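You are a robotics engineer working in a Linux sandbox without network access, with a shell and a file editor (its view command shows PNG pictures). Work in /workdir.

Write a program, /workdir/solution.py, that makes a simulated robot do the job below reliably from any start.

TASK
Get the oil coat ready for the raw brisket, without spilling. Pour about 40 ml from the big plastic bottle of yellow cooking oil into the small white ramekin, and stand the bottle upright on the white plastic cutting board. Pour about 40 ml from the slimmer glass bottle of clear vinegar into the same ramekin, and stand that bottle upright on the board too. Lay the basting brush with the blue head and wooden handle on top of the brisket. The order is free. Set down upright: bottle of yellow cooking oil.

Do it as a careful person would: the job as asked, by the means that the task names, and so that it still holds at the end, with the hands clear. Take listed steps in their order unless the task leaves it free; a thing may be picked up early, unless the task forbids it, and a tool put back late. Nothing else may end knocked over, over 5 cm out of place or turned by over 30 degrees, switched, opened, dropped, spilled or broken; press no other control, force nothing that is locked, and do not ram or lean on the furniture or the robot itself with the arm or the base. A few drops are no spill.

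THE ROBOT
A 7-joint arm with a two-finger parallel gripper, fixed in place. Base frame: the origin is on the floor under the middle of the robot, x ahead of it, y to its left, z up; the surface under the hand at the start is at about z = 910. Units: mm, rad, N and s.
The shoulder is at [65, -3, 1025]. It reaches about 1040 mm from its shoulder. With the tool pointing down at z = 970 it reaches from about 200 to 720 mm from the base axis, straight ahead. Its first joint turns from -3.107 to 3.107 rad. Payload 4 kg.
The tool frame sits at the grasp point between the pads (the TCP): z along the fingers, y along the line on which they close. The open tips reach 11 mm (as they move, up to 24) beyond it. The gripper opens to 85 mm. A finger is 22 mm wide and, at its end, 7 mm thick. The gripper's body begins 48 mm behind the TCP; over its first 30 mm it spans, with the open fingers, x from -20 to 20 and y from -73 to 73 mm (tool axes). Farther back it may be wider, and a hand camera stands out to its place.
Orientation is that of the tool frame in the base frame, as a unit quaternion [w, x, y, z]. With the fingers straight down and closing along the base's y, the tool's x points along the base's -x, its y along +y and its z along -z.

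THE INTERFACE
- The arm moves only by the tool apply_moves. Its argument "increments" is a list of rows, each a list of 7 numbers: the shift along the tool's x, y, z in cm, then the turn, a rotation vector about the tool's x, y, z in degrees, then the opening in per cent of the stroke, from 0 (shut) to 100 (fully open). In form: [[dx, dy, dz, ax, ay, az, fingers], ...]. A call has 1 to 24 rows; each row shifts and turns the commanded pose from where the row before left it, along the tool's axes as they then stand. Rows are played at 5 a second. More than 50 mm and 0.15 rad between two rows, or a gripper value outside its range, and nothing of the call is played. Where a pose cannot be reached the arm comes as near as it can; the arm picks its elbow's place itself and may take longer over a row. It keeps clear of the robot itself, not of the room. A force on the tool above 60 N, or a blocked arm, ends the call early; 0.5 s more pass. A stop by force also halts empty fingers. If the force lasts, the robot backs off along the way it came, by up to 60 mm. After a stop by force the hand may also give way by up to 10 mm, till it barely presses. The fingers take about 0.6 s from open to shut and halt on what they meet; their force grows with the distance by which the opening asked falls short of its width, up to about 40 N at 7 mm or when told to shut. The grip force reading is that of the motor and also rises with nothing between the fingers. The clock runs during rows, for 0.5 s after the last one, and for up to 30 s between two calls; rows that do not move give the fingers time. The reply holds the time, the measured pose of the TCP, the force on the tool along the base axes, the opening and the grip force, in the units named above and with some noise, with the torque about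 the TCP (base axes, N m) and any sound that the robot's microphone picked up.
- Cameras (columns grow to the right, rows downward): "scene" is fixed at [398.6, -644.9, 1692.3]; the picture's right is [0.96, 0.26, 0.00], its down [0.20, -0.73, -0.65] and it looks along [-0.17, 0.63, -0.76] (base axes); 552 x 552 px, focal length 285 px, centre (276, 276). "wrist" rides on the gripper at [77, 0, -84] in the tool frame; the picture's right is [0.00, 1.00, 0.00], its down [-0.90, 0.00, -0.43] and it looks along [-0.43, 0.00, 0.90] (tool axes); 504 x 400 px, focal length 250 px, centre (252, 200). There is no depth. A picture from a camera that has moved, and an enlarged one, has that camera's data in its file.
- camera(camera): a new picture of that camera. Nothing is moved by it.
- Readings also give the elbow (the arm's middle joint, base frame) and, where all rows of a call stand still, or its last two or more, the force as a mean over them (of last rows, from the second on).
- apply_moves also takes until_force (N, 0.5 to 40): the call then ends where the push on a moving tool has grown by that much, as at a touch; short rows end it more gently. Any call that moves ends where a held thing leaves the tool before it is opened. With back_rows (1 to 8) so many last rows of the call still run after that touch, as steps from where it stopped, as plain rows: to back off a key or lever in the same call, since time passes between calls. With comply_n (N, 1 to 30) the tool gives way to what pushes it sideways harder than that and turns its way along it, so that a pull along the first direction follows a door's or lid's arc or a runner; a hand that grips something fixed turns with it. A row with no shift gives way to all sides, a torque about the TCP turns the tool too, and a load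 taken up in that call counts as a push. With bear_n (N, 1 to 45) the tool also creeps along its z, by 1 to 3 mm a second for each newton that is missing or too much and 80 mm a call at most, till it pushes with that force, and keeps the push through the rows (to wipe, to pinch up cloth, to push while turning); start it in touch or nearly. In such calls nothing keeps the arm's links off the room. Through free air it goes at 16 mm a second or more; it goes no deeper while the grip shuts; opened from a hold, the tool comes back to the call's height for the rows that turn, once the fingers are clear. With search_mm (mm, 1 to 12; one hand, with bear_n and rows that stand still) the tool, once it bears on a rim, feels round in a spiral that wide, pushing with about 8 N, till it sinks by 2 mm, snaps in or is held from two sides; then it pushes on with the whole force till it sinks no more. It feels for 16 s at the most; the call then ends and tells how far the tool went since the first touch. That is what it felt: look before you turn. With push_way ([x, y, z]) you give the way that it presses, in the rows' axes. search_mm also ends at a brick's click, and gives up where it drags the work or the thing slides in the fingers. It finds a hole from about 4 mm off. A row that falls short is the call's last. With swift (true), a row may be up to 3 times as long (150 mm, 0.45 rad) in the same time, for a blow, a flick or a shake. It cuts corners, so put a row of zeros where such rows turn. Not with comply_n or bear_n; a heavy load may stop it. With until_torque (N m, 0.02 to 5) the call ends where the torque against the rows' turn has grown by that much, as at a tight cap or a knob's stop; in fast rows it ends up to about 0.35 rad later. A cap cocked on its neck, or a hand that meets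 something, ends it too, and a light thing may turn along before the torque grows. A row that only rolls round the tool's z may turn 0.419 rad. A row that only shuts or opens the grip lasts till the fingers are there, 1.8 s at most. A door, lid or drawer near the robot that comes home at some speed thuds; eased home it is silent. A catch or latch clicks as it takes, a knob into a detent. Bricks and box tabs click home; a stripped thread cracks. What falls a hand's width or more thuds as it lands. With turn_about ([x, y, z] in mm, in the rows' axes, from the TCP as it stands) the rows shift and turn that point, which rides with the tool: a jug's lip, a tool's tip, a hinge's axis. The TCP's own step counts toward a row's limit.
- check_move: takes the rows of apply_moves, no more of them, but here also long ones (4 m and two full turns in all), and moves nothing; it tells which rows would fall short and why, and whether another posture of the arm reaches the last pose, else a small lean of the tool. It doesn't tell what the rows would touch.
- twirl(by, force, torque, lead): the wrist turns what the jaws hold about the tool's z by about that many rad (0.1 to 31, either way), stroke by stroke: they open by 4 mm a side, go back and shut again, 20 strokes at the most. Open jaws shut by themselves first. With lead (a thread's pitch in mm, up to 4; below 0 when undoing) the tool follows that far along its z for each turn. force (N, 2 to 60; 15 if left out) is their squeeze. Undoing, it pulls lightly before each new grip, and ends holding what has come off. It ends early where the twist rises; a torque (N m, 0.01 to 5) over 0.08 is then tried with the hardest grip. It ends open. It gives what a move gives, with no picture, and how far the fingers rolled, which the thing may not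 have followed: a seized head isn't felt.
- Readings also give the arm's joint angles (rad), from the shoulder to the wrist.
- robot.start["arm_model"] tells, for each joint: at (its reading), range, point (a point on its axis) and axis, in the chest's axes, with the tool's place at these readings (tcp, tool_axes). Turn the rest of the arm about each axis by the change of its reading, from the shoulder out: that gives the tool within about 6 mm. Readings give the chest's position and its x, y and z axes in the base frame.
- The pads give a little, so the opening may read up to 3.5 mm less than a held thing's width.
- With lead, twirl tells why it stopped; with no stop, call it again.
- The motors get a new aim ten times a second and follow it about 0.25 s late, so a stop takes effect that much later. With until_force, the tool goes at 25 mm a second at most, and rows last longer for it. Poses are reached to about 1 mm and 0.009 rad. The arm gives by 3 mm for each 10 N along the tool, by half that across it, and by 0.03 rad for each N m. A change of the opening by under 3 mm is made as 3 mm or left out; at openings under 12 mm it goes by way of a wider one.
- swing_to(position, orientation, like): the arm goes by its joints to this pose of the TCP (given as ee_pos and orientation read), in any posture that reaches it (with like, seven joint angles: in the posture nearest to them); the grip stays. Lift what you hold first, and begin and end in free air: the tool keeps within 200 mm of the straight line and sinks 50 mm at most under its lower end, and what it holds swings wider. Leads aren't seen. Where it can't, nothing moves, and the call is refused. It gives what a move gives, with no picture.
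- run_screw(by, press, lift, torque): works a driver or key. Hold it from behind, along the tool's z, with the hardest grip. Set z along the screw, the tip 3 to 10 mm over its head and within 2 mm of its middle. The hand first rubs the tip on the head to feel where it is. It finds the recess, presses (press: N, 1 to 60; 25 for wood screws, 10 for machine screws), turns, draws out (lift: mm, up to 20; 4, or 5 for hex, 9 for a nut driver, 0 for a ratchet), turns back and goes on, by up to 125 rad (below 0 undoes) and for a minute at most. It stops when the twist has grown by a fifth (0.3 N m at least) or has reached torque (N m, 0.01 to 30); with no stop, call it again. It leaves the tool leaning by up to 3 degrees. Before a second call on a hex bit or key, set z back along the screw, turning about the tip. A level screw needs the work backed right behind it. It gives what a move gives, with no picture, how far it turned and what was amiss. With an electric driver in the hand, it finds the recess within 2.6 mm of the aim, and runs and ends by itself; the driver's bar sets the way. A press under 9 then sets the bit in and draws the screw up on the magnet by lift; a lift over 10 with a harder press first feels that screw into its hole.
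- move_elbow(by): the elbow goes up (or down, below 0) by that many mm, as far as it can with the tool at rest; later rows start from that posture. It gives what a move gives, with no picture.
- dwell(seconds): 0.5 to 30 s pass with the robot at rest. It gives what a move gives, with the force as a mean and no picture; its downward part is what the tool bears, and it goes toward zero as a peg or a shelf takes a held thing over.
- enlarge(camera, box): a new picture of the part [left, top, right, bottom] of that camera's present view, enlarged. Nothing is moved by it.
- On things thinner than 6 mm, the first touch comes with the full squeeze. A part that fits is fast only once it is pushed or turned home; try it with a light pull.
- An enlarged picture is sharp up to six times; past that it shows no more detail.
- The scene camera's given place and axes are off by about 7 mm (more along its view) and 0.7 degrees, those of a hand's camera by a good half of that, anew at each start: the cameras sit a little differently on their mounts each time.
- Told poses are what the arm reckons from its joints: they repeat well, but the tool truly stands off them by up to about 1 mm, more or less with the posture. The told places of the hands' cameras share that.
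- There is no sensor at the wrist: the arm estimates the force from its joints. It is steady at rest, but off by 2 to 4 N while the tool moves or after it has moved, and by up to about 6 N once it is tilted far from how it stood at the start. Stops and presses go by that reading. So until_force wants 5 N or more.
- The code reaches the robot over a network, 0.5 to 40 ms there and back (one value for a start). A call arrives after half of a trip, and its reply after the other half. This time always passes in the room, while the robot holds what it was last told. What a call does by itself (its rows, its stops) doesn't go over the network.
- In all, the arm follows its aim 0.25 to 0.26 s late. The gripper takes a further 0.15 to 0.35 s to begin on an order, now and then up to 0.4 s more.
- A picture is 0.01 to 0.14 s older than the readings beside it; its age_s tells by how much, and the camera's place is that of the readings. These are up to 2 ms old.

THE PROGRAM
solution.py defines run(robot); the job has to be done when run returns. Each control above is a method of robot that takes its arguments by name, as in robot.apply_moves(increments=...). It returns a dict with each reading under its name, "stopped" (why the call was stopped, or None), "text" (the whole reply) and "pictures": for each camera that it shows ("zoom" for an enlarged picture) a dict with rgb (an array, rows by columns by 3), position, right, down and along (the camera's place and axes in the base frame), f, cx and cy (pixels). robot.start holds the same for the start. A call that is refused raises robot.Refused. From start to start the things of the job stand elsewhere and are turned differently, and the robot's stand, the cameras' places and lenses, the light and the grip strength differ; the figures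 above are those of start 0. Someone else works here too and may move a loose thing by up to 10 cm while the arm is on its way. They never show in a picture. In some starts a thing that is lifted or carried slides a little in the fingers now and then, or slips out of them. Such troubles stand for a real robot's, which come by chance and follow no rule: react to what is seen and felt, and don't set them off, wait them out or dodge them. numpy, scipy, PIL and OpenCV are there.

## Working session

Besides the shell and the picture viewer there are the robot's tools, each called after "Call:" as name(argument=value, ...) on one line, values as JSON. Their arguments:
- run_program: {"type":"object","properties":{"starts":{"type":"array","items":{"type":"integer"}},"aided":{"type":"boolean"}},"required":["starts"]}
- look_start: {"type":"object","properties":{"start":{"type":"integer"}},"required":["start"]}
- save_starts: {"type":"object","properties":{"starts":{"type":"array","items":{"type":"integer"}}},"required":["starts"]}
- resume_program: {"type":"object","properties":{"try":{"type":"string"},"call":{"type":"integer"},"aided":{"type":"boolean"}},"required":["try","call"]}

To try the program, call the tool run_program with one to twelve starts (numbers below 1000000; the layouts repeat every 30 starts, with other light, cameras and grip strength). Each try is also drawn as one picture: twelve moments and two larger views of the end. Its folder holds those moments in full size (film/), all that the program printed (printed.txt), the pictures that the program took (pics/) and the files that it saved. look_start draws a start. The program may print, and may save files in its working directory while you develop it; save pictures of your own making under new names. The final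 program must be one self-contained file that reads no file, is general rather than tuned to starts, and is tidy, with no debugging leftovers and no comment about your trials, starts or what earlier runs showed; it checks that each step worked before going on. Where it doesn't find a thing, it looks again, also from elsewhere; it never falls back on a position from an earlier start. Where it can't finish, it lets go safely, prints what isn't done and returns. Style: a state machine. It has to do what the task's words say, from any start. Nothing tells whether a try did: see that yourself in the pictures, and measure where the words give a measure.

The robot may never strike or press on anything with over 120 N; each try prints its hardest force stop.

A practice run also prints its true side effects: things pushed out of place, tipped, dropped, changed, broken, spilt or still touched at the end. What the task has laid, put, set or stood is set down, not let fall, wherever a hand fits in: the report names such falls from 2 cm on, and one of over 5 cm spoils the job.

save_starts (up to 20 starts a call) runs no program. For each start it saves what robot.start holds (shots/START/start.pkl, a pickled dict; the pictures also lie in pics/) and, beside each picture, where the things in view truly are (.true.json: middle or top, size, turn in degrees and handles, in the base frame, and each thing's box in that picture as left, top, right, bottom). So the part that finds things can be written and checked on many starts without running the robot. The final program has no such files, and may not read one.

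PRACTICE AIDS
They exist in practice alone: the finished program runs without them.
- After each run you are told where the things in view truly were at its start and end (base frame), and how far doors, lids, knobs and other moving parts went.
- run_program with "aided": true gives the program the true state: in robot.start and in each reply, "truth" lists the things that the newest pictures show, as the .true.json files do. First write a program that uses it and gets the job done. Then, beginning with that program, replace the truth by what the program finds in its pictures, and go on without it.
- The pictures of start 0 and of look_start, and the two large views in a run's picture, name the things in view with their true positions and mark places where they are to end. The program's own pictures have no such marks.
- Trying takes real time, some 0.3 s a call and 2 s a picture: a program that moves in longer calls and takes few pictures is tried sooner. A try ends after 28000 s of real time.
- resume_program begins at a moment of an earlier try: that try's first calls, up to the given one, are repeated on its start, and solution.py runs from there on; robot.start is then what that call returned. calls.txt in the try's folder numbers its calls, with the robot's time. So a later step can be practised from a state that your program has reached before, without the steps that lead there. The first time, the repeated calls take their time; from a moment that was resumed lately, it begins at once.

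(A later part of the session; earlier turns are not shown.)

```bash
cd /workdir; cat src/e_find.py
```

```text
# ---------------------------------------------------------------- finding things

def hide_fingers(view):
    """Marks where the open gripper may stand in a wrist picture as not valid."""
    outline = np.array([(74, 20), (125, 20), (190, 90), (300, 140), (300, 300), (0, 300), (0, 135), (102, 135),
                        (100, 115), (74, 80)])
    for side in (-1, 1):
        cv2.fillPoly(view.valid, [(view.centre + outline * [side, 1] * view.f / 250).astype(np.int32)], 0)
    return view


def white_balance(views):
    """Channel gains that make the bright, colourless things (board, ramekin, paper) a light grey."""
    pixels = np.concatenate([view.rgb[::3, ::3][view.valid[::3, ::3] > 0] for view in views])
    low = pixels.min(1)
    bright = pixels[(low > np.percentile(low, 96)) & (low > 0.75 * pixels.max(1))]
    return 200 / np.median(bright, axis=0)


def ramp(value, low, high):
    return np.clip((value - low) / (high - low), 0, 1)


def lightness(rgb):
    return rgb.min(-1) / 200


def white(rgb):
    return ramp(rgb.min(-1), 70, 130) * ramp(rgb.min(-1) / (rgb.max(-1) + 1), 0.72, 0.85)


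def yellow(rgb):
    red, green, blue = np.moveaxis(rgb, -1, 0)
    return ramp(green - blue, 15, 95) * ramp(green / (red + 1), 0.78, 0.88)


def dark_green(rgb):
    red, green, blue = np.moveaxis(rgb + 8, -1, 0)
    return ramp(green / red, 1.0, 1.25) * ramp(blue / green, 1.15, 0.98) * ramp(green, 170, 120)


def blue(rgb):
    return ramp((rgb[..., 2] - np.maximum(rgb[..., 0], rgb[..., 1])) / (rgb[..., 2] + 30), 0.0, 0.25)


def wood(rgb):
    red, green, blue = np.moveaxis(rgb, -1, 0)
    return ramp(red - blue, 12, 50) * ramp(green / (red + 1), 0.6, 0.7) * ramp(green / (red + 1), 0.93, 0.87)


def meat(rgb):
    red, green, blue = np.moveaxis(rgb, -1, 0)
    return ramp(red - green, 8, 20) * ramp(red - green - 2.5 * (green - blue), -5, 5) * ramp(green / (red + 1), 0.25, 0.35)


def box(length, width, middle=0.0):
    return lambda u, v: (np.abs(u - middle) < length / 2) & (np.abs(v) < width / 2)


def ring(inner, outer):
    return lambda u, v: (np.hypot(u, v) >= inner) & (np.hypot(u, v) < outer)


class Chart:
    """The counter seen from above, put together from several views. Arrays are indexed by x, then y."""

    def __init__(self, views, cell, corner=Room.CORNER[:2], size=np.multiply(Room.SHAPE[:2], Room.CELL)):
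        self.views, self.cell, self.corner = views, cell, np.asarray(corner)
        self.shape = tuple(int(side / cell) for side in size)

    def mean(self, colour, height):
        """A colour score on a level plane, averaged over the views; what only few of them see counts less."""
        grid = np.array([[0, self.cell, self.corner[0]], [self.cell, 0, self.corner[1]], [0, 0, 1]])
        total = 0.0
        for view in self.views:
            layers = np.dstack([colour(view.rgb) * view.valid, view.valid]).astype(np.float32)
            total += cv2.warpPerspective(layers, view.homography(COUNTER + height) @ grid, self.shape[::-1],
                                         flags=cv2.INTER_LINEAR | cv2.WARP_INVERSE_MAP)
        return total[..., 0] / (total[..., 1] + 0.7)

    def places(self):
        return self.corner + self.cell * np.moveaxis(np.indices(self.shape), 0, -1)

    def contrast(self, scores, inside, around, reach, yaw=0.0):
        """At each place, the mean score inside a pattern less that around it."""
        steps = np.arange(-(reach // self.cell), reach // self.cell + 1) * self.cell
        u, v, _ = np.moveaxis(np.stack(np.meshgrid(steps, steps, 0, indexing="ij"), -1)[:, :, 0] @ turn(2, yaw), -1, 0)
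        plus = inside(u, v)
        minus = around(u, v) & ~plus
        return cv2.filter2D(scores, -1, plus / plus.sum() - minus / minus.sum(), borderType=cv2.BORDER_CONSTANT)

    def best(self, match, yaws=(0.0,)):
        """(x, y, yaw) where match(yaw) is highest, and that value."""
        peaks = []
        for yaw in yaws:
            scores = match(yaw)
            peaks.append((scores.max(), *(self.corner + self.cell * np.array(np.unravel_index(scores.argmax(), self.shape))), yaw))
        score, *pose = max(peaks)
        return np.array(pose), score


def rounded_box(x, y, yaw, length, width, corner, heights):
    """Points round a level box with rounded corners, at each of the heights."""
    angles = (np.arange(24) + 0.5) * np.pi / 12
    rim = np.sign(heading(angles)) * [length / 2 - corner, width / 2 - corner, 0] + corner * heading(angles)
    return np.vstack([rim @ turn(2, yaw).T + [x, y, z] for z in heights])


def board_shape(x, y, yaw, bleed):
    return rounded_box(x, y, yaw, BOARD_SIZE[0] + 2 * bleed, BOARD_SIZE[1] + 2 * bleed, 15.0,
                       (COUNTER + 3, COUNTER + BOARD_THICKNESS - 1))


def ramekin_shape(x, y, z, bleed=0.0):
    return np.vstack([circle((x, y), radius + bleed, z + height, 60)
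                      for radius, height in ((44.5, 43), (44, 45), (42.3, 46), (41, 1))])


def find_board(views):
    chart = Chart(views, 6.0)
    scores = chart.mean(white, BOARD_THICKNESS)
    return chart.best(lambda yaw: chart.contrast(scores, box(*BOARD_SIZE), box(*(BOARD_SIZE + 60)), 280, yaw),
                      np.radians(np.arange(0, 180, 3)))


def find_ramekin(views):
    chart = Chart(views, 3.0)
    scores = chart.mean(white, RAMEKIN_HEIGHT - 3)
    return chart.best(lambda _: chart.contrast(scores, ring(35, 44), ring(50, 64), 66))


def calibrate(views, board, ramekin):
    """Fits the wrist camera's mount to the outlines of the board and the ramekin, whose sizes and heights are known."""
    images = [lightness(view.rgb) for view in views]

    def model(params):
        for view in views:
            view.set_mount(params[:6])
        shapes = board_shape(*params[6:9], params[11]), ramekin_shape(*params[9:11], COUNTER, params[12])
        return [(view, image, shape) for view, image in zip(views, images) for shape in shapes]

    spread = np.array([3, 3, 5, 0.005, 0.005, 0.005, 10, 10, 0.05, 10, 10, 1, 1])
    params, agree = fit_outlines(model, np.r_[np.zeros(6), board, ramekin[:2], 1.0, 1.0], spread, (18, 9, 5, 3), 0.1)
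    model(params)
    return params[:6], params[6:9], params[9:11], agree


def best_foot(chart, board, match):
    """The foot on the counter or the board where match(height of the foot) is highest, and that value."""
    scores = np.where(on_board(board, chart.places()), match(BOARD_THICKNESS), match(0.0))
    (x, y, _), score = chart.best(lambda _: scores)
    return np.array([x, y, COUNTER + BOARD_THICKNESS * on_board(board, np.array([x, y]))]), score


def find_vinegar(views, board):
    """The foot of the standing vinegar bottle, by the blue ring on its neck; and how sure it is."""
    chart = Chart(views, 2.5)

    def match(base):
        neck = chart.mean(blue, base + VINEGAR.ring_height)
        return np.minimum(chart.contrast(neck, ring(12, 17), ring(0, 9), 18),
                          chart.contrast(neck, ring(12, 17), ring(20, 28), 30))

    return best_foot(chart, board, match)


def find_oil(views, board):
    """The foot of the standing oil bottle, by the green ring over the yellow oil; and how sure it is."""
    chart = Chart(views, 2.5)

    def match(base):
        neck = chart.contrast(chart.mean(dark_green, base + OIL.ring_height), ring(0, 15), ring(20, 30), 32)
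        return np.minimum(neck, chart.contrast(chart.mean(yellow, base + 22), ring(0, 42), ring(65, 85), 86))

    return best_foot(chart, board, match)


def fit_oil(views, foot):
    """The foot and the turn of the square oil bottle, from the outline of the oil in it."""
    images = [yellow(view.rgb) for view in views]

    def model(params):
        x, y, yaw, width, depth = params
        points = rounded_box(x, y, yaw, width, width, 20.0, (foot[2] + 4, foot[2] + depth))
        return [(view, image, points) for view, image in zip(views, images)]

    fits = [fit_outlines(model, [*foot[:2], yaw, 90.0, 40.0], np.array([4, 4, 0.5, 4, 15]), (14, 7, 4), 0.1)
            for yaw in np.radians([0, 30, 60])]
    x, y, yaw = max(fits, key=lambda fit: fit[1])[0][:3]
    return np.array([x, y, foot[2]]), yaw


def find_brush(chart, height, yaws):
    """(x, y, yaw) of the brush's middle, the yaw pointing to its head; and how sure it is."""
    head, handle = chart.mean(blue, height), chart.mean(wood, height)

    def match(yaw):
        blues = chart.contrast(head, box(54, 32, 74), box(82, 60, 74), 125, yaw)
        woods = chart.contrast(handle, box(150, 14, -29), box(174, 44, -29), 125, yaw)
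        return np.sqrt(np.maximum(blues, 0) * np.maximum(woods, 0))

    return chart.best(match, yaws)


def brush_lies_at(views, place, z):
    """Whether the brush's blue head and its handle show about a place on a raised surface."""
    chart = Chart(views, 2.0, place[:2] - 220, (440, 440))
    brush, score = find_brush(chart, z - COUNTER + 8, np.radians(np.arange(0, 360, 4)))
    return score > 0.2 and np.linalg.norm(brush[:2] - place[:2]) < 60


def meat_share(view, place, z):
    """How much of the surface about a place looks like meat."""
    patch = np.array([*place[:2], z]) + np.stack(np.meshgrid(*[np.arange(-50.0, 51, 2)] * 2, 0), -1)[:, :, 0]
    return np.nan_to_num(view.sample(meat(view.rgb), view.project(patch))).mean()


def find_brisket(views):
    """(x, y, yaw) of the middle and long axis of the brisket's top, and how sure it is."""
    chart = Chart(views, 5.0)
    scores = chart.mean(meat, 38.0)
    (x, y, _), score = chart.best(lambda _: chart.contrast(scores, ring(0, 85), ring(170, 220), 220))
    parts, _ = ndimage.label(ndimage.binary_opening(scores > 0.5 * score, iterations=3))
    places = chart.places()
    near = parts[np.hypot(places[..., 0] - x, places[..., 1] - y) < 40].max()
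    if near == 0:
        return np.array([x, y, 0.0]), 0.0
    places = places[ndimage.binary_fill_holes(parts == near)]
    axis = np.linalg.eigh(np.cov(places.T))[1][:, 1]
    return np.array([*places.mean(0), np.arctan2(axis[1], axis[0])]), score


def sweep_heights(view, others):
    """At half size, the height of what each pixel shows: that of the level plane on which other views agree best."""
    def features(view):
        tone, valid = (cv2.resize(image, None, fx=0.5, fy=0.5, interpolation=cv2.INTER_AREA)
                       for image in (np.log(view.rgb + 12), view.valid))
        return np.dstack([tone - 0.7 * cv2.GaussianBlur(tone, (0, 0), 3), valid])

    halve = np.array([[0.5, 0, -0.25], [0, 0.5, -0.25], [0, 0, 1]])
    above = view.position[2] - COUNTER
    heights = np.r_[-COUNTER, -600, -400, -250, -150, -90, -50, -22, above * (1 - 0.981 ** np.arange(52))]
    own, theirs = features(view), [features(other) for other in others]
    costs = []
    for height in heights:
        back = np.linalg.inv(halve @ view.homography(COUNTER + height))
        best = second = 1.0
        for other, image in zip(others, theirs):
            warped = cv2.warpPerspective(image, halve @ other.homography(COUNTER + height) @ back, own.shape[1::-1],
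                                         flags=cv2.INTER_LINEAR | cv2.WARP_INVERSE_MAP)
            unlike = cv2.transform(cv2.absdiff(warped, own), np.array([[1, 1, 1, 30]]) / 3)
            unlike = cv2.GaussianBlur(np.minimum(unlike, 0.15), (0, 0), 1.4)
            best, second = np.minimum(best, unlike), np.minimum(second, np.maximum(best, unlike))
        costs.append((best + second) / 2 + 0.004 * (abs(height) > 15))
    costs = np.array(costs)
    found, least = heights[costs.argmin(0)], costs.min(0)
    higher = np.where(heights[:, None, None] > np.maximum(found, 0) + 40, costs, 1).min(0)
    dark = cv2.resize(lightness(view.rgb), own.shape[1::-1], interpolation=cv2.INTER_AREA) < 0.4
    sure = (least < 0.13) & (own[..., 3] > 0.99) & (dark | (higher > least + 0.013))
    return np.where(sure, found, np.nan).astype(np.float32)


def map_clutter(views, things, board, shoulder):
    """The height of what stands on each cell of the counter, leaving out the things whose shapes are known."""
    chart = Chart(views, Room.CELL)
    grid = np.array([[0, Room.CELL, chart.corner[0]], [Room.CELL, 0, chart.corner[1]], [0, 0, 1]])
    halve = np.array([[0.5, 0, -0.25], [0, 0.5, -0.25], [0, 0, 1]])
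    levels = (np.arange(38) + 0.5) * Room.CELL
    solid = np.zeros((len(levels), *chart.shape))
    for view in views:
        apart = np.array([np.linalg.norm(other.position - view.position) for other in views])
        heights = sweep_heights(view, [views[index] for index in np.argsort(apart) if apart[index] > 60][:6])
        for tiers in things.values():
            points = np.vstack([circle((x, y), radius + 4, z, 12) for x, y, radius, top in tiers for z in (COUNTER, top)])
            if view.depth(points).min() > 15:
                cv2.fillConvexPoly(heights, cv2.convexHull((view.project(points) / 2).astype(np.int32)), np.nan)
        for votes, level in zip(solid, levels):
            seen = cv2.warpPerspective(heights, halve @ view.homography(COUNTER + level) @ grid, chart.shape[::-1],
                                       flags=cv2.INTER_NEAREST | cv2.WARP_INVERSE_MAP, borderValue=np.nan)
            votes += np.where(seen < level, -1, 1.5 * (seen < level + 45))
    places = chart.places()
    open_air = on_board(board, places) | (np.linalg.norm(places - shoulder[:2], axis=-1) < 260)
    for (x, y, radius, _), *_ in things.values():
        open_air |= np.linalg.norm(places - [x, y], axis=-1) < radius + 25
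    solid += np.where(open_air, -1.0, 0.25)
    heights = Room.CELL * np.concatenate([0 * solid[:1], np.cumsum(solid, axis=0)]).argmax(0)
    return ndimage.median_filter(heights, 3)


def surface_height(views, place):
    """The height of a patterned surface about a place: that at which the views' pictures of it are most alike."""
    patch = np.array([*place[:2], 0.0]) + np.stack(np.meshgrid(*[np.arange(-24.0, 25, 3)] * 2, 0), -1)[:, :, 0]
    images = [cv2.GaussianBlur(view.rgb.mean(2), (0, 0), 0.8) for view in views]
    heights, alike = COUNTER + np.arange(10.0, 90.0), []
    seeing = [(view, image) for view, image in zip(views, images) if all(
        np.isfinite(view.sample(image, view.project(patch + z * UP))).all() for z in heights[[0, -1]])]
    if len(seeing) < 2:
        return None
    for z in heights:
        looks = [view.sample(image, view.project(patch + z * UP)) for view, image in seeing]
        alike.append(np.corrcoef([(look - cv2.GaussianBlur(look, (0, 0), 3)).ravel() for look in looks]).mean())
    return heights[np.argmax(alike)]


# ---------------------------------------------------------------- close looks

def find_ring(view, bottle, centre, axes, normal, reach):
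    """The middle of a bottle's ring on a plane through its expected place, and how well it matches at that size.

    The axes have x up the bottle. Only the ring's near side is matched, as its top may mirror the light.
    """
    radius, width = bottle.ring_size
    middle, scale = view.project(centre), view.f / view.depth(centre)
    half = int(1.8 * radius * scale)
    _, across, along = (view.position - centre) @ axes
    angles = np.arctan2(across, along) + np.linspace(-1.4, 2 * np.pi - 1.4, 36, endpoint=False)
    lower, upper = (np.int32(16 * (view.project(centre + (radius * heading(angles)[:, ::-1] + [x, 0, 0]) @ axes.T)
                                   - middle + half)) for x in (-width / 2, width / 2))
    band, whole = np.zeros((2, 2 * half + 1, 2 * half + 1), np.uint8)
    cv2.fillPoly(band, [np.vstack([lower[:17], upper[16::-1]])], 1, shift=4)
    cv2.fillConvexPoly(whole, cv2.convexHull(np.vstack([lower, upper])), 1, shift=4)
    around = cv2.dilate(whole, None, iterations=int(3 * scale)) - whole
    scores = cv2.filter2D((dark_green if bottle is OIL else blue)(view.rgb), -1,
                          band / band.sum() - 1.5 * around / around.sum(), borderType=cv2.BORDER_CONSTANT)
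    pixels = np.moveaxis(np.indices(scores.shape)[::-1], 0, -1) + 0.5
    scores[np.linalg.norm(pixels - middle, axis=-1) > reach * scale] = 0
    if scores.max() < 0.15:
        return None, 0.0
    near = np.linalg.norm(pixels - pixels.reshape(-1, 2)[scores.argmax()], axis=-1) < 6 * scale
    weights = np.maximum(scores - 0.85 * scores.max(), 0) * near
    ray = view.rays(np.tensordot(weights, pixels) / weights.sum())
    return view.position + ray * ((centre - view.position) @ normal) / (ray @ normal), scores.max()


def find_held_ring(view, hold, tcp, axes, searches):
    """Where the ring of a held bottle shows in the tool frame, or None. Its size in the picture tells how near it is.

    Each search is a reach across the line of sight and the shifts along it to try, from the last result on.
    """
    ring = tcp + axes @ (hold.ring + hold.bias)
    for reach, shifts in searches:
        trials = [ring + shift * unit(ring - view.position) for shift in shifts]
        finds = [find_ring(view, hold.bottle, trial, axes @ hold.frame((trial - tcp) @ axes - hold.bias), view.axes[2], reach)
                 for trial in trials]
        best = max(score for _, score in finds)
        if best == 0:
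            return None
        places, weights = zip(*[(place, score - 0.96 * best) for place, score in finds if score > 0.96 * best])
        ring = np.average(places, axis=0, weights=weights)
    return (ring - tcp) @ axes


def fit_ramekin(view, guess, reaches):
    """The middle of the ramekin's foot near a guess, and how well its outline shows."""
    image = np.log(view.rgb.min(2) + 10)
    return fit_outlines(lambda foot: [(view, image, ramekin_shape(*foot))], guess, np.array([8.0, 8.0, 2.0]), reaches, 0.15)


def inner_wall(view, foot, image, heights):
    """An image's values round the ramekin's inner wall, a row for each height; NaN where it is not seen."""
    wall = foot + RAMEKIN_BORE * heading(np.radians(np.arange(0.0, 360.0, 1.5))) + heights[:, None, None] * UP
    sight = view.position - wall
    at_rim = wall + sight * ((foot[2] + RAMEKIN_HEIGHT - wall[..., 2]) / sight[..., 2])[..., None]
    values = view.sample(image, view.project(wall))
    values[(np.linalg.norm((at_rim - foot)[..., :2], axis=-1) > RAMEKIN_BORE - 1) | (view.depth(wall) < 15)] = np.nan
    return values


def oil_shows(view, foot):
    """Whether a stream or a pool of oil shows in the ramekin."""
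    return np.sum(inner_wall(view, foot, yellow(view.rgb), np.arange(1.0, 44.0)) > 0.35) > 15


def wall_profile(view, foot):
    """For heights on the ramekin's inner wall, how clearly a liquid ends there (0 to 1; NaN where it is not seen).

    Under oil the wall looks yellow or olive, and under vinegar a little bluish.
    """
    heights = np.arange(3.0, 36.0, 0.25)
    dryness = inner_wall(view, foot, np.log(view.rgb + 5) @ np.float32([4, -4, 0.6]), heights)
    rise = np.ma.masked_invalid(np.clip((dryness[12:] - dryness[:-12]) / 0.3, -0.33, 1))
    profile = ndimage.gaussian_filter1d(rise.mean(1).filled(0), 1.5)
    return heights[6:-6], np.where(rise.count(1) >= 10, profile, np.nan)


def read_volume(view, foot, last):
    """The ml in the ramekin, which were `last` a moment ago; None where the level does not show."""
    heights, profile = wall_profile(view, foot)
    volumes = ML_PER_MM * (heights - RAMEKIN_FLOOR)
    edges = np.nan_to_num(profile) * (volumes > last - 20) * (volumes < last + 45)
    if edges.max() < (0.3 if last >= 8 or oil_shows(view, foot) else 0.7):
        return 0.0 if last < 8 and np.isfinite(profile[volumes > 15]).all() else None
    parts, count = ndimage.label(edges > max(0.29, 0.55 * edges.max()))
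    top = parts == count
    return max(0.0, np.average(volumes[top], weights=edges[top] - 0.25))
```

```bash
cd /workdir; cat src/f_job.py
```

```text
# ---------------------------------------------------------------- the job

class State(Enum):
    SURVEY = auto()
    CHOOSE = auto()
    GRASP = auto()
    POUR = auto()
    STAND = auto()
    PICK_BRUSH = auto()
    LAY_BRUSH = auto()
    RECOVER = auto()
    FINISH = auto()


def survey_states(shoulder, round_number):
    """Hand states on two arcs from which the wrist camera overlooks the counter; each round stands a little aside."""
    aside = round_number % 3
    arcs = []
    for radius, z, pitch, azimuths, skew in ((350, 1390, 41, np.linspace(75, -90, 12), 40),
                                             (380, 1370, 60, np.linspace(-45, 45, 8), np.linspace(-30, 20, 8))):
        azimuths = azimuths - 5 * aside
        xy = shoulder[:2] + (radius + 10 * aside) * heading(np.radians(azimuths))[:, :2]
        arcs.append(np.column_stack(np.broadcast_arrays(*xy.T, z - 8 * aside, *np.radians(
            np.broadcast_arrays(azimuths + skew, pitch, 0)))))
    return np.vstack(arcs)


class Job:
    """The state machine. Each state does one step, checks it and names the next state; Trouble leads to RECOVER."""
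    MOST_TROUBLES = 12
    MOST_ATTEMPTS = 5
    RUN_ON = 2.0, 0.35      # what still runs after the order to tip back: ml, and seconds' worth of the flow

    def __init__(self, robot):
        self.robot = robot
        self.kin = Kinematics(robot.start)
        self.room = Room(self.kin)
        self.planner = Planner(self.kin, self.room)
        self.arm = Arm(robot, self.kin)
        self.mount, self.balance = np.zeros(6), np.ones(3)
        self.views, self.surveys, self.fresh, self.mapped = [], 0, False, False
        self.board = self.ramekin = self.brisket = self.brush = self.faces = None
        self.feet, self.poured, self.brush_laid = {}, {OIL: 0.0, VINEGAR: 0.0}, False
        self.level, self.base = 0.0, {OIL: 0.0}
        self.plan, self.hold, self.brush_held = None, None, None
        self.troubles, self.attempts, self.in_doubt = 0, Counter(), False

    def run(self):
        steps = {State.SURVEY: self.survey, State.CHOOSE: self.choose, State.GRASP: self.grasp, State.POUR: self.pour,
                 State.STAND: self.stand, State.PICK_BRUSH: self.pick_brush, State.LAY_BRUSH: self.lay_brush,
                 State.RECOVER: self.recover}
        state = State.SURVEY
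        while state is not State.FINISH:
            try:
                state = steps[state]()
            except (Trouble, self.robot.Refused) as trouble:
                print(f"{state.name}: {trouble}")
                self.troubles, self.in_doubt = self.troubles + 1, True
                if isinstance(trouble, Lost):
                    self.hold = self.brush_held = None
                state = State.RECOVER if self.troubles < self.MOST_TROUBLES + 8 else State.FINISH
        self.finish()

    # ------------------------------------------------------------ helpers

    def look(self):
        return View(self.robot.camera(camera="wrist")["pictures"]["wrist"], self.mount, self.balance)

    def swing(self, joints, spheres):
        route = self.planner.swing_route(self.arm.joints, joints, spheres)
        if route is None:
            raise Trouble("no free way for the arm")
        for posture in route[1:]:
            self.arm.swing(posture)

    def move(self, *states, **options):
        return self.arm.glide(np.vstack([self.arm.state(), *states]), **options)

    def place_bottle(self, bottle, foot):
        self.feet[bottle] = foot
        self.room.set_thing(bottle.name, foot, bottle.tiers)

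    def place_ramekin(self, foot):
        self.ramekin = foot
        self.room.set_thing("ramekin", foot, [(RAMEKIN_RADIUS, RAMEKIN_HEIGHT)])

    def support(self, place):
        return COUNTER + BOARD_THICKNESS * on_board(self.board, place[:2])

    def needs_pour(self, bottle):
        return self.poured[bottle] < DOSE_ML - 6

    def stands_on_board(self, bottle):
        return bottle in self.feet and on_board(self.board, self.feet[bottle][:2], bottle.tiers[0][0] - 10)

    def open_work(self):
        work = [f"pour the {bottle.name}" for bottle in (OIL, VINEGAR) if self.needs_pour(bottle)]
        work += [f"stand the {bottle.name} on the board" for bottle in (OIL, VINEGAR) if not self.stands_on_board(bottle)]
        return work + ["lay the brush on the brisket"] * (not self.brush_laid)

    # ------------------------------------------------------------ looking round and choosing

    def survey(self):
        """Looks over the counter and finds the things anew."""
        if not self.surveys:
            self.arm.shift(max(0, COUNTER + 352 - self.arm.tcp[2]) * UP, step=30)
            near = np.linalg.norm(Chart([], Room.CELL).places() - self.kin.shoulder[:2], axis=-1) < 200
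            self.room.set_clutter(np.where(near, 0.0, 330.0))
        states = survey_states(self.kin.shoulder, self.surveys)
        self.surveys += 1
        postures = self.kin.inverse(*poses_of(states), 1)
        self.swing(postures[0], hand_spheres(STROKE))
        pictures = [self.look().picture]
        for posture in postures[1:]:
            self.arm.swing(posture)
            pictures.append(self.look().picture)
        self.balance = white_balance([hide_fingers(View(picture)) for picture in pictures])
        self.views = [hide_fingers(View(picture, self.mount, self.balance)) for picture in pictures]
        self.find_things()
        self.fresh, self.mapped, self.in_doubt = True, False, False
        return State.CHOOSE

    def find_things(self):
        views = self.views
        (board, board_score), (ramekin, ramekin_score) = find_board(views), find_ramekin(views)
        if board_score < 0.35 or ramekin_score < 0.25:
            raise Trouble("the board or the ramekin is not in sight")
        self.mount, self.board, ramekin, agree = calibrate(views, board, ramekin)
        if agree < 0.5:
            raise Trouble("the outlines of the board and the ramekin are not clear")
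        self.feet, self.room.things = {}, {}
        self.place_ramekin(np.array([*ramekin, COUNTER]))
        foot, score = find_vinegar(views, self.board)
        if score > 0.15:
            self.place_bottle(VINEGAR, foot)
        foot, score = find_oil(views, self.board)
        if score > 0.22:
            foot, self.faces = fit_oil(views, foot)
            self.place_bottle(OIL, foot)
        brisket, score = find_brisket(views)
        top = surface_height(views, brisket) if score > 0.4 else None
        self.brisket = None if top is None else (brisket, top)
        self.brush_laid = top is not None and brush_lies_at(views, brisket, top)
        brush, score = find_brush(Chart(views, 3.0), 10.0, np.radians(np.arange(0, 360, 5)))
        self.brush = brush if score > 0.25 else None

    def grip(self, hold, most_cost):
        """The azimuth from which a bottle can be taken in a hold, to pour from it or to move it; or None."""
        bottle = hold.bottle
        if bottle not in self.feet or self.attempts[bottle] >= self.MOST_ATTEMPTS:
            return None
        onward = self.spots(bottle) if isinstance(hold, NeckHold) else self.ramekin
        return self.planner.grip(hold, self.feet[bottle], self.faces if bottle is OIL else None, most_cost, onward)

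    def bottle_choices(self):
        """(hold, most cost) in order of preference: pour with ample room, else first make room by moving a bottle."""
        moving = [VINEGAR, OIL]
        bottle = next((bottle for bottle in (OIL, VINEGAR) if self.needs_pour(bottle)), None)
        if bottle is not None:
            yield SideHold(bottle), Planner.EASY
            other = VINEGAR if bottle is OIL else OIL
            with self.room.supposing(other.name, None, None):
                moving = [bottle, other] if self.grip(SideHold(bottle), Planner.EASY) is None else [other, bottle]
        necks = [NeckHold(each, *slant) for each in moving for slant in NeckHold.SLANTS]
        yield from [(hold, Planner.EASY) for hold in necks if not self.stands_on_board(hold.bottle)]
        if bottle is not None:
            yield SideHold(bottle), np.inf
            yield from [(hold, Planner.EASY) for hold in necks]

    def choose(self):
        """Picks the next step that has room: the oil, the vinegar, then the brush."""
        if self.fresh and not self.open_work() or self.troubles >= self.MOST_TROUBLES:
            return State.FINISH
        if not self.mapped:
            self.room.set_clutter(map_clutter(self.views, self.room.things, self.board, self.kin.shoulder))
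            self.mapped = True
        if len(self.feet) == 2 or self.troubles > 1:
            for hold, most_cost in self.bottle_choices():
                azimuth = self.grip(hold, most_cost)
                if azimuth is not None:
                    self.plan = hold, azimuth
                    return State.GRASP
            if not (self.brush_laid or self.brush is None or self.brisket is None
                    or self.attempts["brush"] >= self.MOST_ATTEMPTS):
                return State.PICK_BRUSH
        if not self.fresh:
            return State.SURVEY
        self.attempts["look again"] += 1
        if self.attempts["look again"] > 3:
            return State.FINISH
        raise Trouble("something is not in sight or cannot be got at")

    # ------------------------------------------------------------ the bottles

    def sight_bottle(self, bottle, foot, from_above):
        """A line on which the foot of a standing bottle lies, going by its ring; it must be about where it was."""
        centre, upright = foot + bottle.ring_height * UP, hand_axes(self.arm.state()[3])
        view = hide_fingers(self.look()) if from_above else self.look()
        ring = find_ring(view, bottle, centre, upright, UP if from_above else upright[:, 2], 30.0)
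        if ring is None or np.linalg.norm(ring - centre) > 22:
            raise Trouble(f"the {bottle.name} does not stand where it was expected")
        return view.position - bottle.ring_height * UP, unit(ring - view.position)

    def ring_in_hand(self, view, bottle, expected):
        tcp, axes = self.arm.tcp, self.arm.axes
        ring = find_ring(view, bottle, tcp + axes @ expected, axes, axes[:, 2], 25.0)
        if ring is None:
            raise Slid(f"the {bottle.name}'s neck is not where it should be in the hand")
        return axes.T @ (ring - tcp)

    def check_hold(self, view):
        """Follows the held bottle by its ring, and objects when it has slid or leans too far."""
        hold = self.hold
        if self.arm.gap < 10:
            raise Lost(f"the {hold.bottle.name} has left the fingers")
        if isinstance(hold, SideHold):
            hold.ring = self.ring_in_hand(view, hold.bottle, hold.ring + hold.bias) - hold.bias
            if hold.axis()[0] < np.cos(np.radians(16)):
                raise Slid(f"the {hold.bottle.name} leans in the fingers")
        if self.arm.gap < hold.width - 10:
            raise Slid(f"the {hold.bottle.name} has slid in the fingers")

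    def grasp(self):
        """Comes to a bottle, looking at each stage, grips it and lifts it."""
        (hold, azimuth), arm = self.plan, self.arm
        bottle, sideways = hold.bottle, isinstance(hold, SideHold)
        self.attempts[bottle] += 1
        self.fresh, foot = False, self.feet[bottle]
        if bottle is OIL:
            azimuth -= np.clip(wrap(azimuth - self.faces, np.pi / 2), -0.045, 0.045)
        self.swing(self.planner.joints(hold.approach(foot, azimuth)[0], hold)[0], hand_spheres(STROKE))
        sights, support = [], foot[2]
        for stage in range(1, 4 if sideways else 3):
            sights.append(self.sight_bottle(bottle, foot, from_above=stage == 1 or not sideways))
            foot = meeting_point(sights, support)
            arm.opening = 100 * hold.OPEN_GAP / STROKE
            self.move(hold.approach(foot, azimuth)[stage], step=18)
        self.place_bottle(bottle, np.array([*foot[:2], support]))
        if hold.come_down:
            arm.touch(arm.aim[0] - hold.come_down * UP, -7 * UP, 6, step=3)
        arm.fingers(0)
        if abs(arm.gap - hold.width) > 6:
            raise Trouble(f"the fingers did not close well on the {bottle.name}")
        if sideways:
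            hold.ring[0] = lever = foot[2] + bottle.ring_height - arm.tcp[2]
            hold.bias = self.ring_in_hand(self.look(), bottle, hold.ring) - hold.ring
        self.hold = hold
        arm.shift(Planner.LIFT * UP, step=8)
        try:
            self.check_hold(self.look())
            if sideways and hold.ring[0] < lever - 8:
                raise Slid(f"the {bottle.name} did not come up with the hand")
        except Slid:
            self.touch_down(Planner.LIFT)
            self.hold = None
            raise
        return State.POUR if sideways else State.STAND

    def aim(self, view, reaches, most_shift):
        """Finds the ramekin's foot, as this view has it, close to where it was."""
        foot, agree = fit_ramekin(view, self.ramekin, reaches)
        if agree < 0.5 or np.linalg.norm((foot - self.ramekin)[:2]) > most_shift:
            raise Trouble("the ramekin is not where it was expected")
        return foot

    def pour(self):
        """Brings the bottle over the ramekin, aims by the wrist camera, pours the dose and tips the bottle back."""
        bottle = self.hold.bottle
        pour, route = self.planner.pour_route(self.arm.state(), self.hold, self.planner.pours(self.hold, self.ramekin))
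        if pour is None:
            raise Trouble(f"no room to pour the {bottle.name}")
        self.arm.glide(route)
        try:
            self.check_hold(self.look())
            if self.move(pour.states(np.linspace(bottle.ready_tilt, bottle.dry_tilt, 5)), step=8, until_force=14):
                raise Trouble("something is in the way at the ramekin")
            view = self.look()
            self.check_hold(view)
            rim = self.aim(view, (14, 7, 3, 2), 18) + RAMEKIN_HEIGHT * UP
            pour.target = view.on_plane(view.project(rim), COUNTER + RAMEKIN_HEIGHT) - RAMEKIN_HEIGHT * UP
            self.place_ramekin(pour.target)
            self.dose(pour)
        except Lost:
            raise
        except Trouble:
            self.tip_back(pour)
            raise
        self.tip_back(pour)
        return State.STAND

    def tip_back(self, pour):
        tilt = np.degrees(np.arccos(self.arm.aim[1][2, 0]))
        self.move(pour.states(np.linspace(tilt, pour.hold.bottle.ready_tilt, 5)), pour.entry(), step=20)

    def gauge(self, pour, tilt):
        """Tips the bottle to a tilt and looks: the ml in the ramekin or None, and whether the first oil has come."""
        self.arm.play(zip(*poses_of(pour.states(tilt))))
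        view = self.look()
        foot = self.aim(view, (5, 2), 12)
        volume = read_volume(view, foot, self.level)
        if volume is not None:
            self.level = volume
        self.check_hold(view)
        return volume, pour.hold.bottle is OIL and self.level < 8 and oil_shows(view, foot)

    def settled_level(self, pour, tilt):
        """The ml in the ramekin while nothing runs."""
        volumes = []
        for _ in range(8):
            volume, _ = self.gauge(pour, tilt)
            volumes += [volume] * (volume is not None)
            if len(volumes) == 3:
                self.level = np.median(volumes)
                return self.level
        raise Trouble("the level in the ramekin cannot be read")

    def let_run(self, pour, tilt, goal):
        """Tips on in small steps till the level is about to reach the goal or is lost from sight. Gives the last tilt."""
        arm, bottle = self.arm, pour.hold.bottle
        start, running, pause = self.level, False, 0
        record = [(arm.time - 1, start), (arm.time, start)]
        while arm.time - record[-1][0] < 2:
            volume, stream = self.gauge(pour, tilt)
            if volume is not None:
                record.append((arm.time, volume))
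                self.poured[bottle] = volume - self.base[bottle]
            flow, level = np.polyfit(*(np.array(record[-3:]) - [arm.time, 0]).T, 1)
            if not running and (stream or level > start + 2.5):
                running, pause = True, 2
            seconds_left = (goal - level - self.RUN_ON[0]) / max(flow, 0.5) - self.RUN_ON[1]
            if running and seconds_left < 0.7:
                time.sleep(max(0.0, seconds_left))
                break
            pause -= 1
            if pause < 0 and volume is not None and flow < 1.0 + (goal - level) / 15:
                tilt += bottle.tilt_steps[running]
                pause = int(running)
            if tilt > bottle.last_tilt:
                raise Trouble(f"no more {bottle.name} comes")
        return tilt

    def dose(self, pour):
        """Pours while watching the level, reads it again at rest, and tops up if need be."""
        bottle = pour.hold.bottle
        tilt = bottle.dry_tilt
        if bottle not in self.base:
            self.base[bottle] = self.settled_level(pour, tilt)
        for _ in range(4):
            tilt = self.let_run(pour, tilt, self.base[bottle] + DOSE_ML)
            self.arm.play(zip(*poses_of(pour.states(tilt - 5))))
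            self.arm.rest(1.0)
            self.poured[bottle] = self.settled_level(pour, tilt - 5) - self.base[bottle]
            if not self.needs_pour(bottle):
                print(f"poured {self.poured[bottle]:.0f} ml of {bottle.name}")
                return
            tilt -= 1.5
        raise Trouble(f"too little {bottle.name} has come")

    def spots(self, bottle):
        """(cost, foot) of places on the board; best near its ends, off the brush, and leaving room for what is to pour."""
        spots, reach = [], BOARD_SIZE / 2 - bottle.tiers[0][0] - 30
        middle, other = np.array([*self.board[:2], COUNTER + BOARD_THICKNESS]), VINEGAR if bottle is OIL else OIL
        for along, across in product((-1, -0.5, 0, 0.5, 1), (-1, 0, 1)):
            foot = middle + turn(2, self.board[2])[:, :2] @ (reach * [along, across])
            cost = 0.8 * (1 - abs(along)) + 0.2 * abs(across)
            if self.brush is not None and not self.brush_laid:
                cost += max(0, 260 - np.linalg.norm(foot[:2] - self.brush[:2])) / 40
            if self.needs_pour(bottle):
                cost += np.linalg.norm(foot - self.ramekin) / 150 + 5 * (np.linalg.norm(foot - self.feet[bottle]) < 40)
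            if other in self.feet and self.needs_pour(other):
                with self.room.supposing(bottle.name, foot, bottle.tiers):
                    cost += 60 / max(10, self.planner.grip_clearance(SideHold(other), self.feet[other]).max())
            spots.append((cost, foot))
        return spots

    def touch_down(self, expected):
        """Lowers the held bottle till it bears on something, which it should do after the expected distance."""
        start = self.arm.aim
        if expected > 12:
            self.arm.shift((10 - expected) * UP, step=5, until_force=14)
        if not self.arm.touch(start[0] - expected * UP, -18 * UP, 10):
            self.arm.line(*start)
            raise Trouble("the bottle did not touch down")

    def stand(self):
        """Carries the bottle to the board (or else back), sets it down by touch, lets go and sees that it stands."""
        arm, hold, bottle = self.arm, self.hold, self.hold.bottle
        self.attempts["set down"] += 1
        for spots in [self.spots(bottle), [(0.0, self.feet[bottle])]][self.attempts["set down"] > 2:]:
            foot, route = self.planner.stand_route(arm.state(), hold, spots)
            if route is not None:
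                break
        else:
            raise Trouble(f"no room to stand the {bottle.name}")
        arm.glide(route)
        try:
            self.check_hold(self.look())
        except Slid as trouble:
            print(f"setting down with care: {trouble}")
            self.in_doubt = True
        if isinstance(hold, SideHold):
            self.move([*route[-1, :5], -np.clip(hold.axis()[1], -0.25, 0.25)])
        self.touch_down((arm.tcp + arm.axes @ hold.point(0) - foot)[2])
        foot = np.array([*(arm.tcp + arm.axes @ hold.point(0))[:2], foot[2]])
        self.hold, self.attempts["set down"], azimuth = None, 0, route[-1, 3]
        arm.fingers(100 * hold.OPEN_GAP / STROKE)
        self.place_bottle(bottle, foot)
        arm.shift(Planner.RISE * UP, step=8)
        arm.opening = 100.0
        self.move(hold.approach(foot, azimuth)[0], step=15)
        self.place_bottle(bottle, meeting_point([self.sight_bottle(bottle, foot, from_above=True)], foot[2]))
        if bottle is OIL:
            self.faces = azimuth
        return State.SURVEY if self.in_doubt else State.CHOOSE

    # ------------------------------------------------------------ the brush

    def brush_spheres(self):
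        """Spheres round the hand and the brush that it holds."""
        (tcp, axes), brush, support = self.brush_held
        points = [*brush[:2], support + 6] + np.linspace(-0.5, 0.5, 7)[:, None] * BRUSH_LENGTH * heading(brush[2])
        return np.vstack([hand_spheres(20.0), np.column_stack([(points - tcp) @ axes, np.full(7, 22.0)])])

    def pick_brush(self):
        """Looks at the brush from just above, pinches its handle and lifts it."""
        arm, brush = self.arm, self.brush
        self.attempts["brush"] += 1
        self.fresh, support = False, self.support(brush)
        grip = self.planner.brush_grip(brush, support, self.board)
        if grip is None:
            raise Trouble("no room to take the brush")
        arm.opening = 100.0
        self.swing(self.planner.top_joints(*grip)[0], hand_spheres(STROKE))
        chart = Chart([hide_fingers(self.look())], 1.0, brush[:2] - 160, (320, 320))
        seen, score = find_brush(chart, support - COUNTER + 9, brush[2] + np.radians(np.arange(-12, 12.5, 1)))
        if score < 0.15 or np.linalg.norm(seen[:2] - brush[:2]) > 15:
            raise Trouble("the brush does not lie where it was expected")
        spin = turn(2, seen[2] - brush[2])
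        tcp, axes = [*seen[:2], 0] + spin @ (grip[0] - [*brush[:2], 0]), spin @ grip[1]
        arm.opening = 42.0
        arm.line(tcp - 0.6 * Planner.HOVER * axes[:, 2], axes)
        arm.line(tcp - 12 * axes[:, 2], axes, step=15)
        arm.touch(tcp, 4 * axes[:, 2], 7)
        arm.line(arm.tcp + 2.5 * UP, axes)
        arm.fingers(0)
        if not 7 < arm.gap < 24:
            raise Trouble("the fingers did not close on the brush's handle")
        self.brush_held = arm.aim, seen, support
        arm.shift(15 * UP, step=8)
        arm.line(tcp - Planner.HOVER * axes[:, 2], axes)
        if arm.gap < 7:
            raise Lost("the brush did not come along")
        return State.LAY_BRUSH

    def lay_brush(self):
        """Brings the brush over the brisket, lowers it to just above the meat and lets go."""
        arm, (brisket, top) = self.arm, self.brisket
        self.attempts["set down"] += 1
        lay = self.planner.brush_lay(*self.brush_held, brisket, top + 4, arm.joints)
        if self.attempts["set down"] > 2:
            lay = self.brush_held[0]
        if lay is None:
            raise Trouble("no room to lay the brush down")
        tcp, axes = lay
        self.swing(self.planner.top_joints(tcp, axes)[0], self.brush_spheres())
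        if arm.gap < 7:
            raise Lost("the brush has left the fingers")
        if self.attempts["set down"] <= 2 and meat_share(self.look(), brisket, top) < 0.15:
            raise Trouble("the brisket does not lie where it was expected")
        arm.line(tcp - 15 * axes[:, 2], axes)
        arm.touch(tcp, np.zeros(3), 5)
        self.brush_held, self.attempts["set down"] = None, 0
        arm.fingers(45)
        arm.shift(10 * UP)
        arm.line(tcp - Planner.HOVER * axes[:, 2], axes)
        arm.fingers(100)
        return State.SURVEY

    # ------------------------------------------------------------ when something goes wrong

    def back_out(self):
        """Draws the open hand up and back from whatever is between the fingers, as far as there is room."""
        arm, spheres = self.arm, hand_spheres(STROKE)
        for shift in (36 * UP, -BACK_OFF * arm.axes[:, 2], 80 * UP):
            tcp, axes = arm.aim
            shares = np.linspace(0, 1, 9)
            joints = self.kin.inverse(tcp + shares[:, None] * shift, np.array([axes] * 9), np.sign(arm.joints[5]))
            gaps = self.room.clearance(joints, spheres[spheres[:, 2] < -50])
            free = np.logical_and.accumulate(gaps >= min(gaps[0] - 1, 10))
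            if free[1]:
                arm.shift(shares[free][-1] * shift, step=12)

    def recover(self):
        """Puts down what is held, clears the hand and looks again."""
        if self.hold is not None or self.brush_held is not None:
            if self.attempts["set down"] >= 5:
                return State.FINISH
            return State.STAND if self.hold is not None else State.LAY_BRUSH
        self.arm.fingers(100)
        self.back_out()
        return State.SURVEY if self.troubles < self.MOST_TROUBLES else State.FINISH

    def finish(self):
        work = self.open_work()
        print("Not done: " + "; ".join(work) if work else "The job is done.")


def run(robot):
    Job(robot).run()
```

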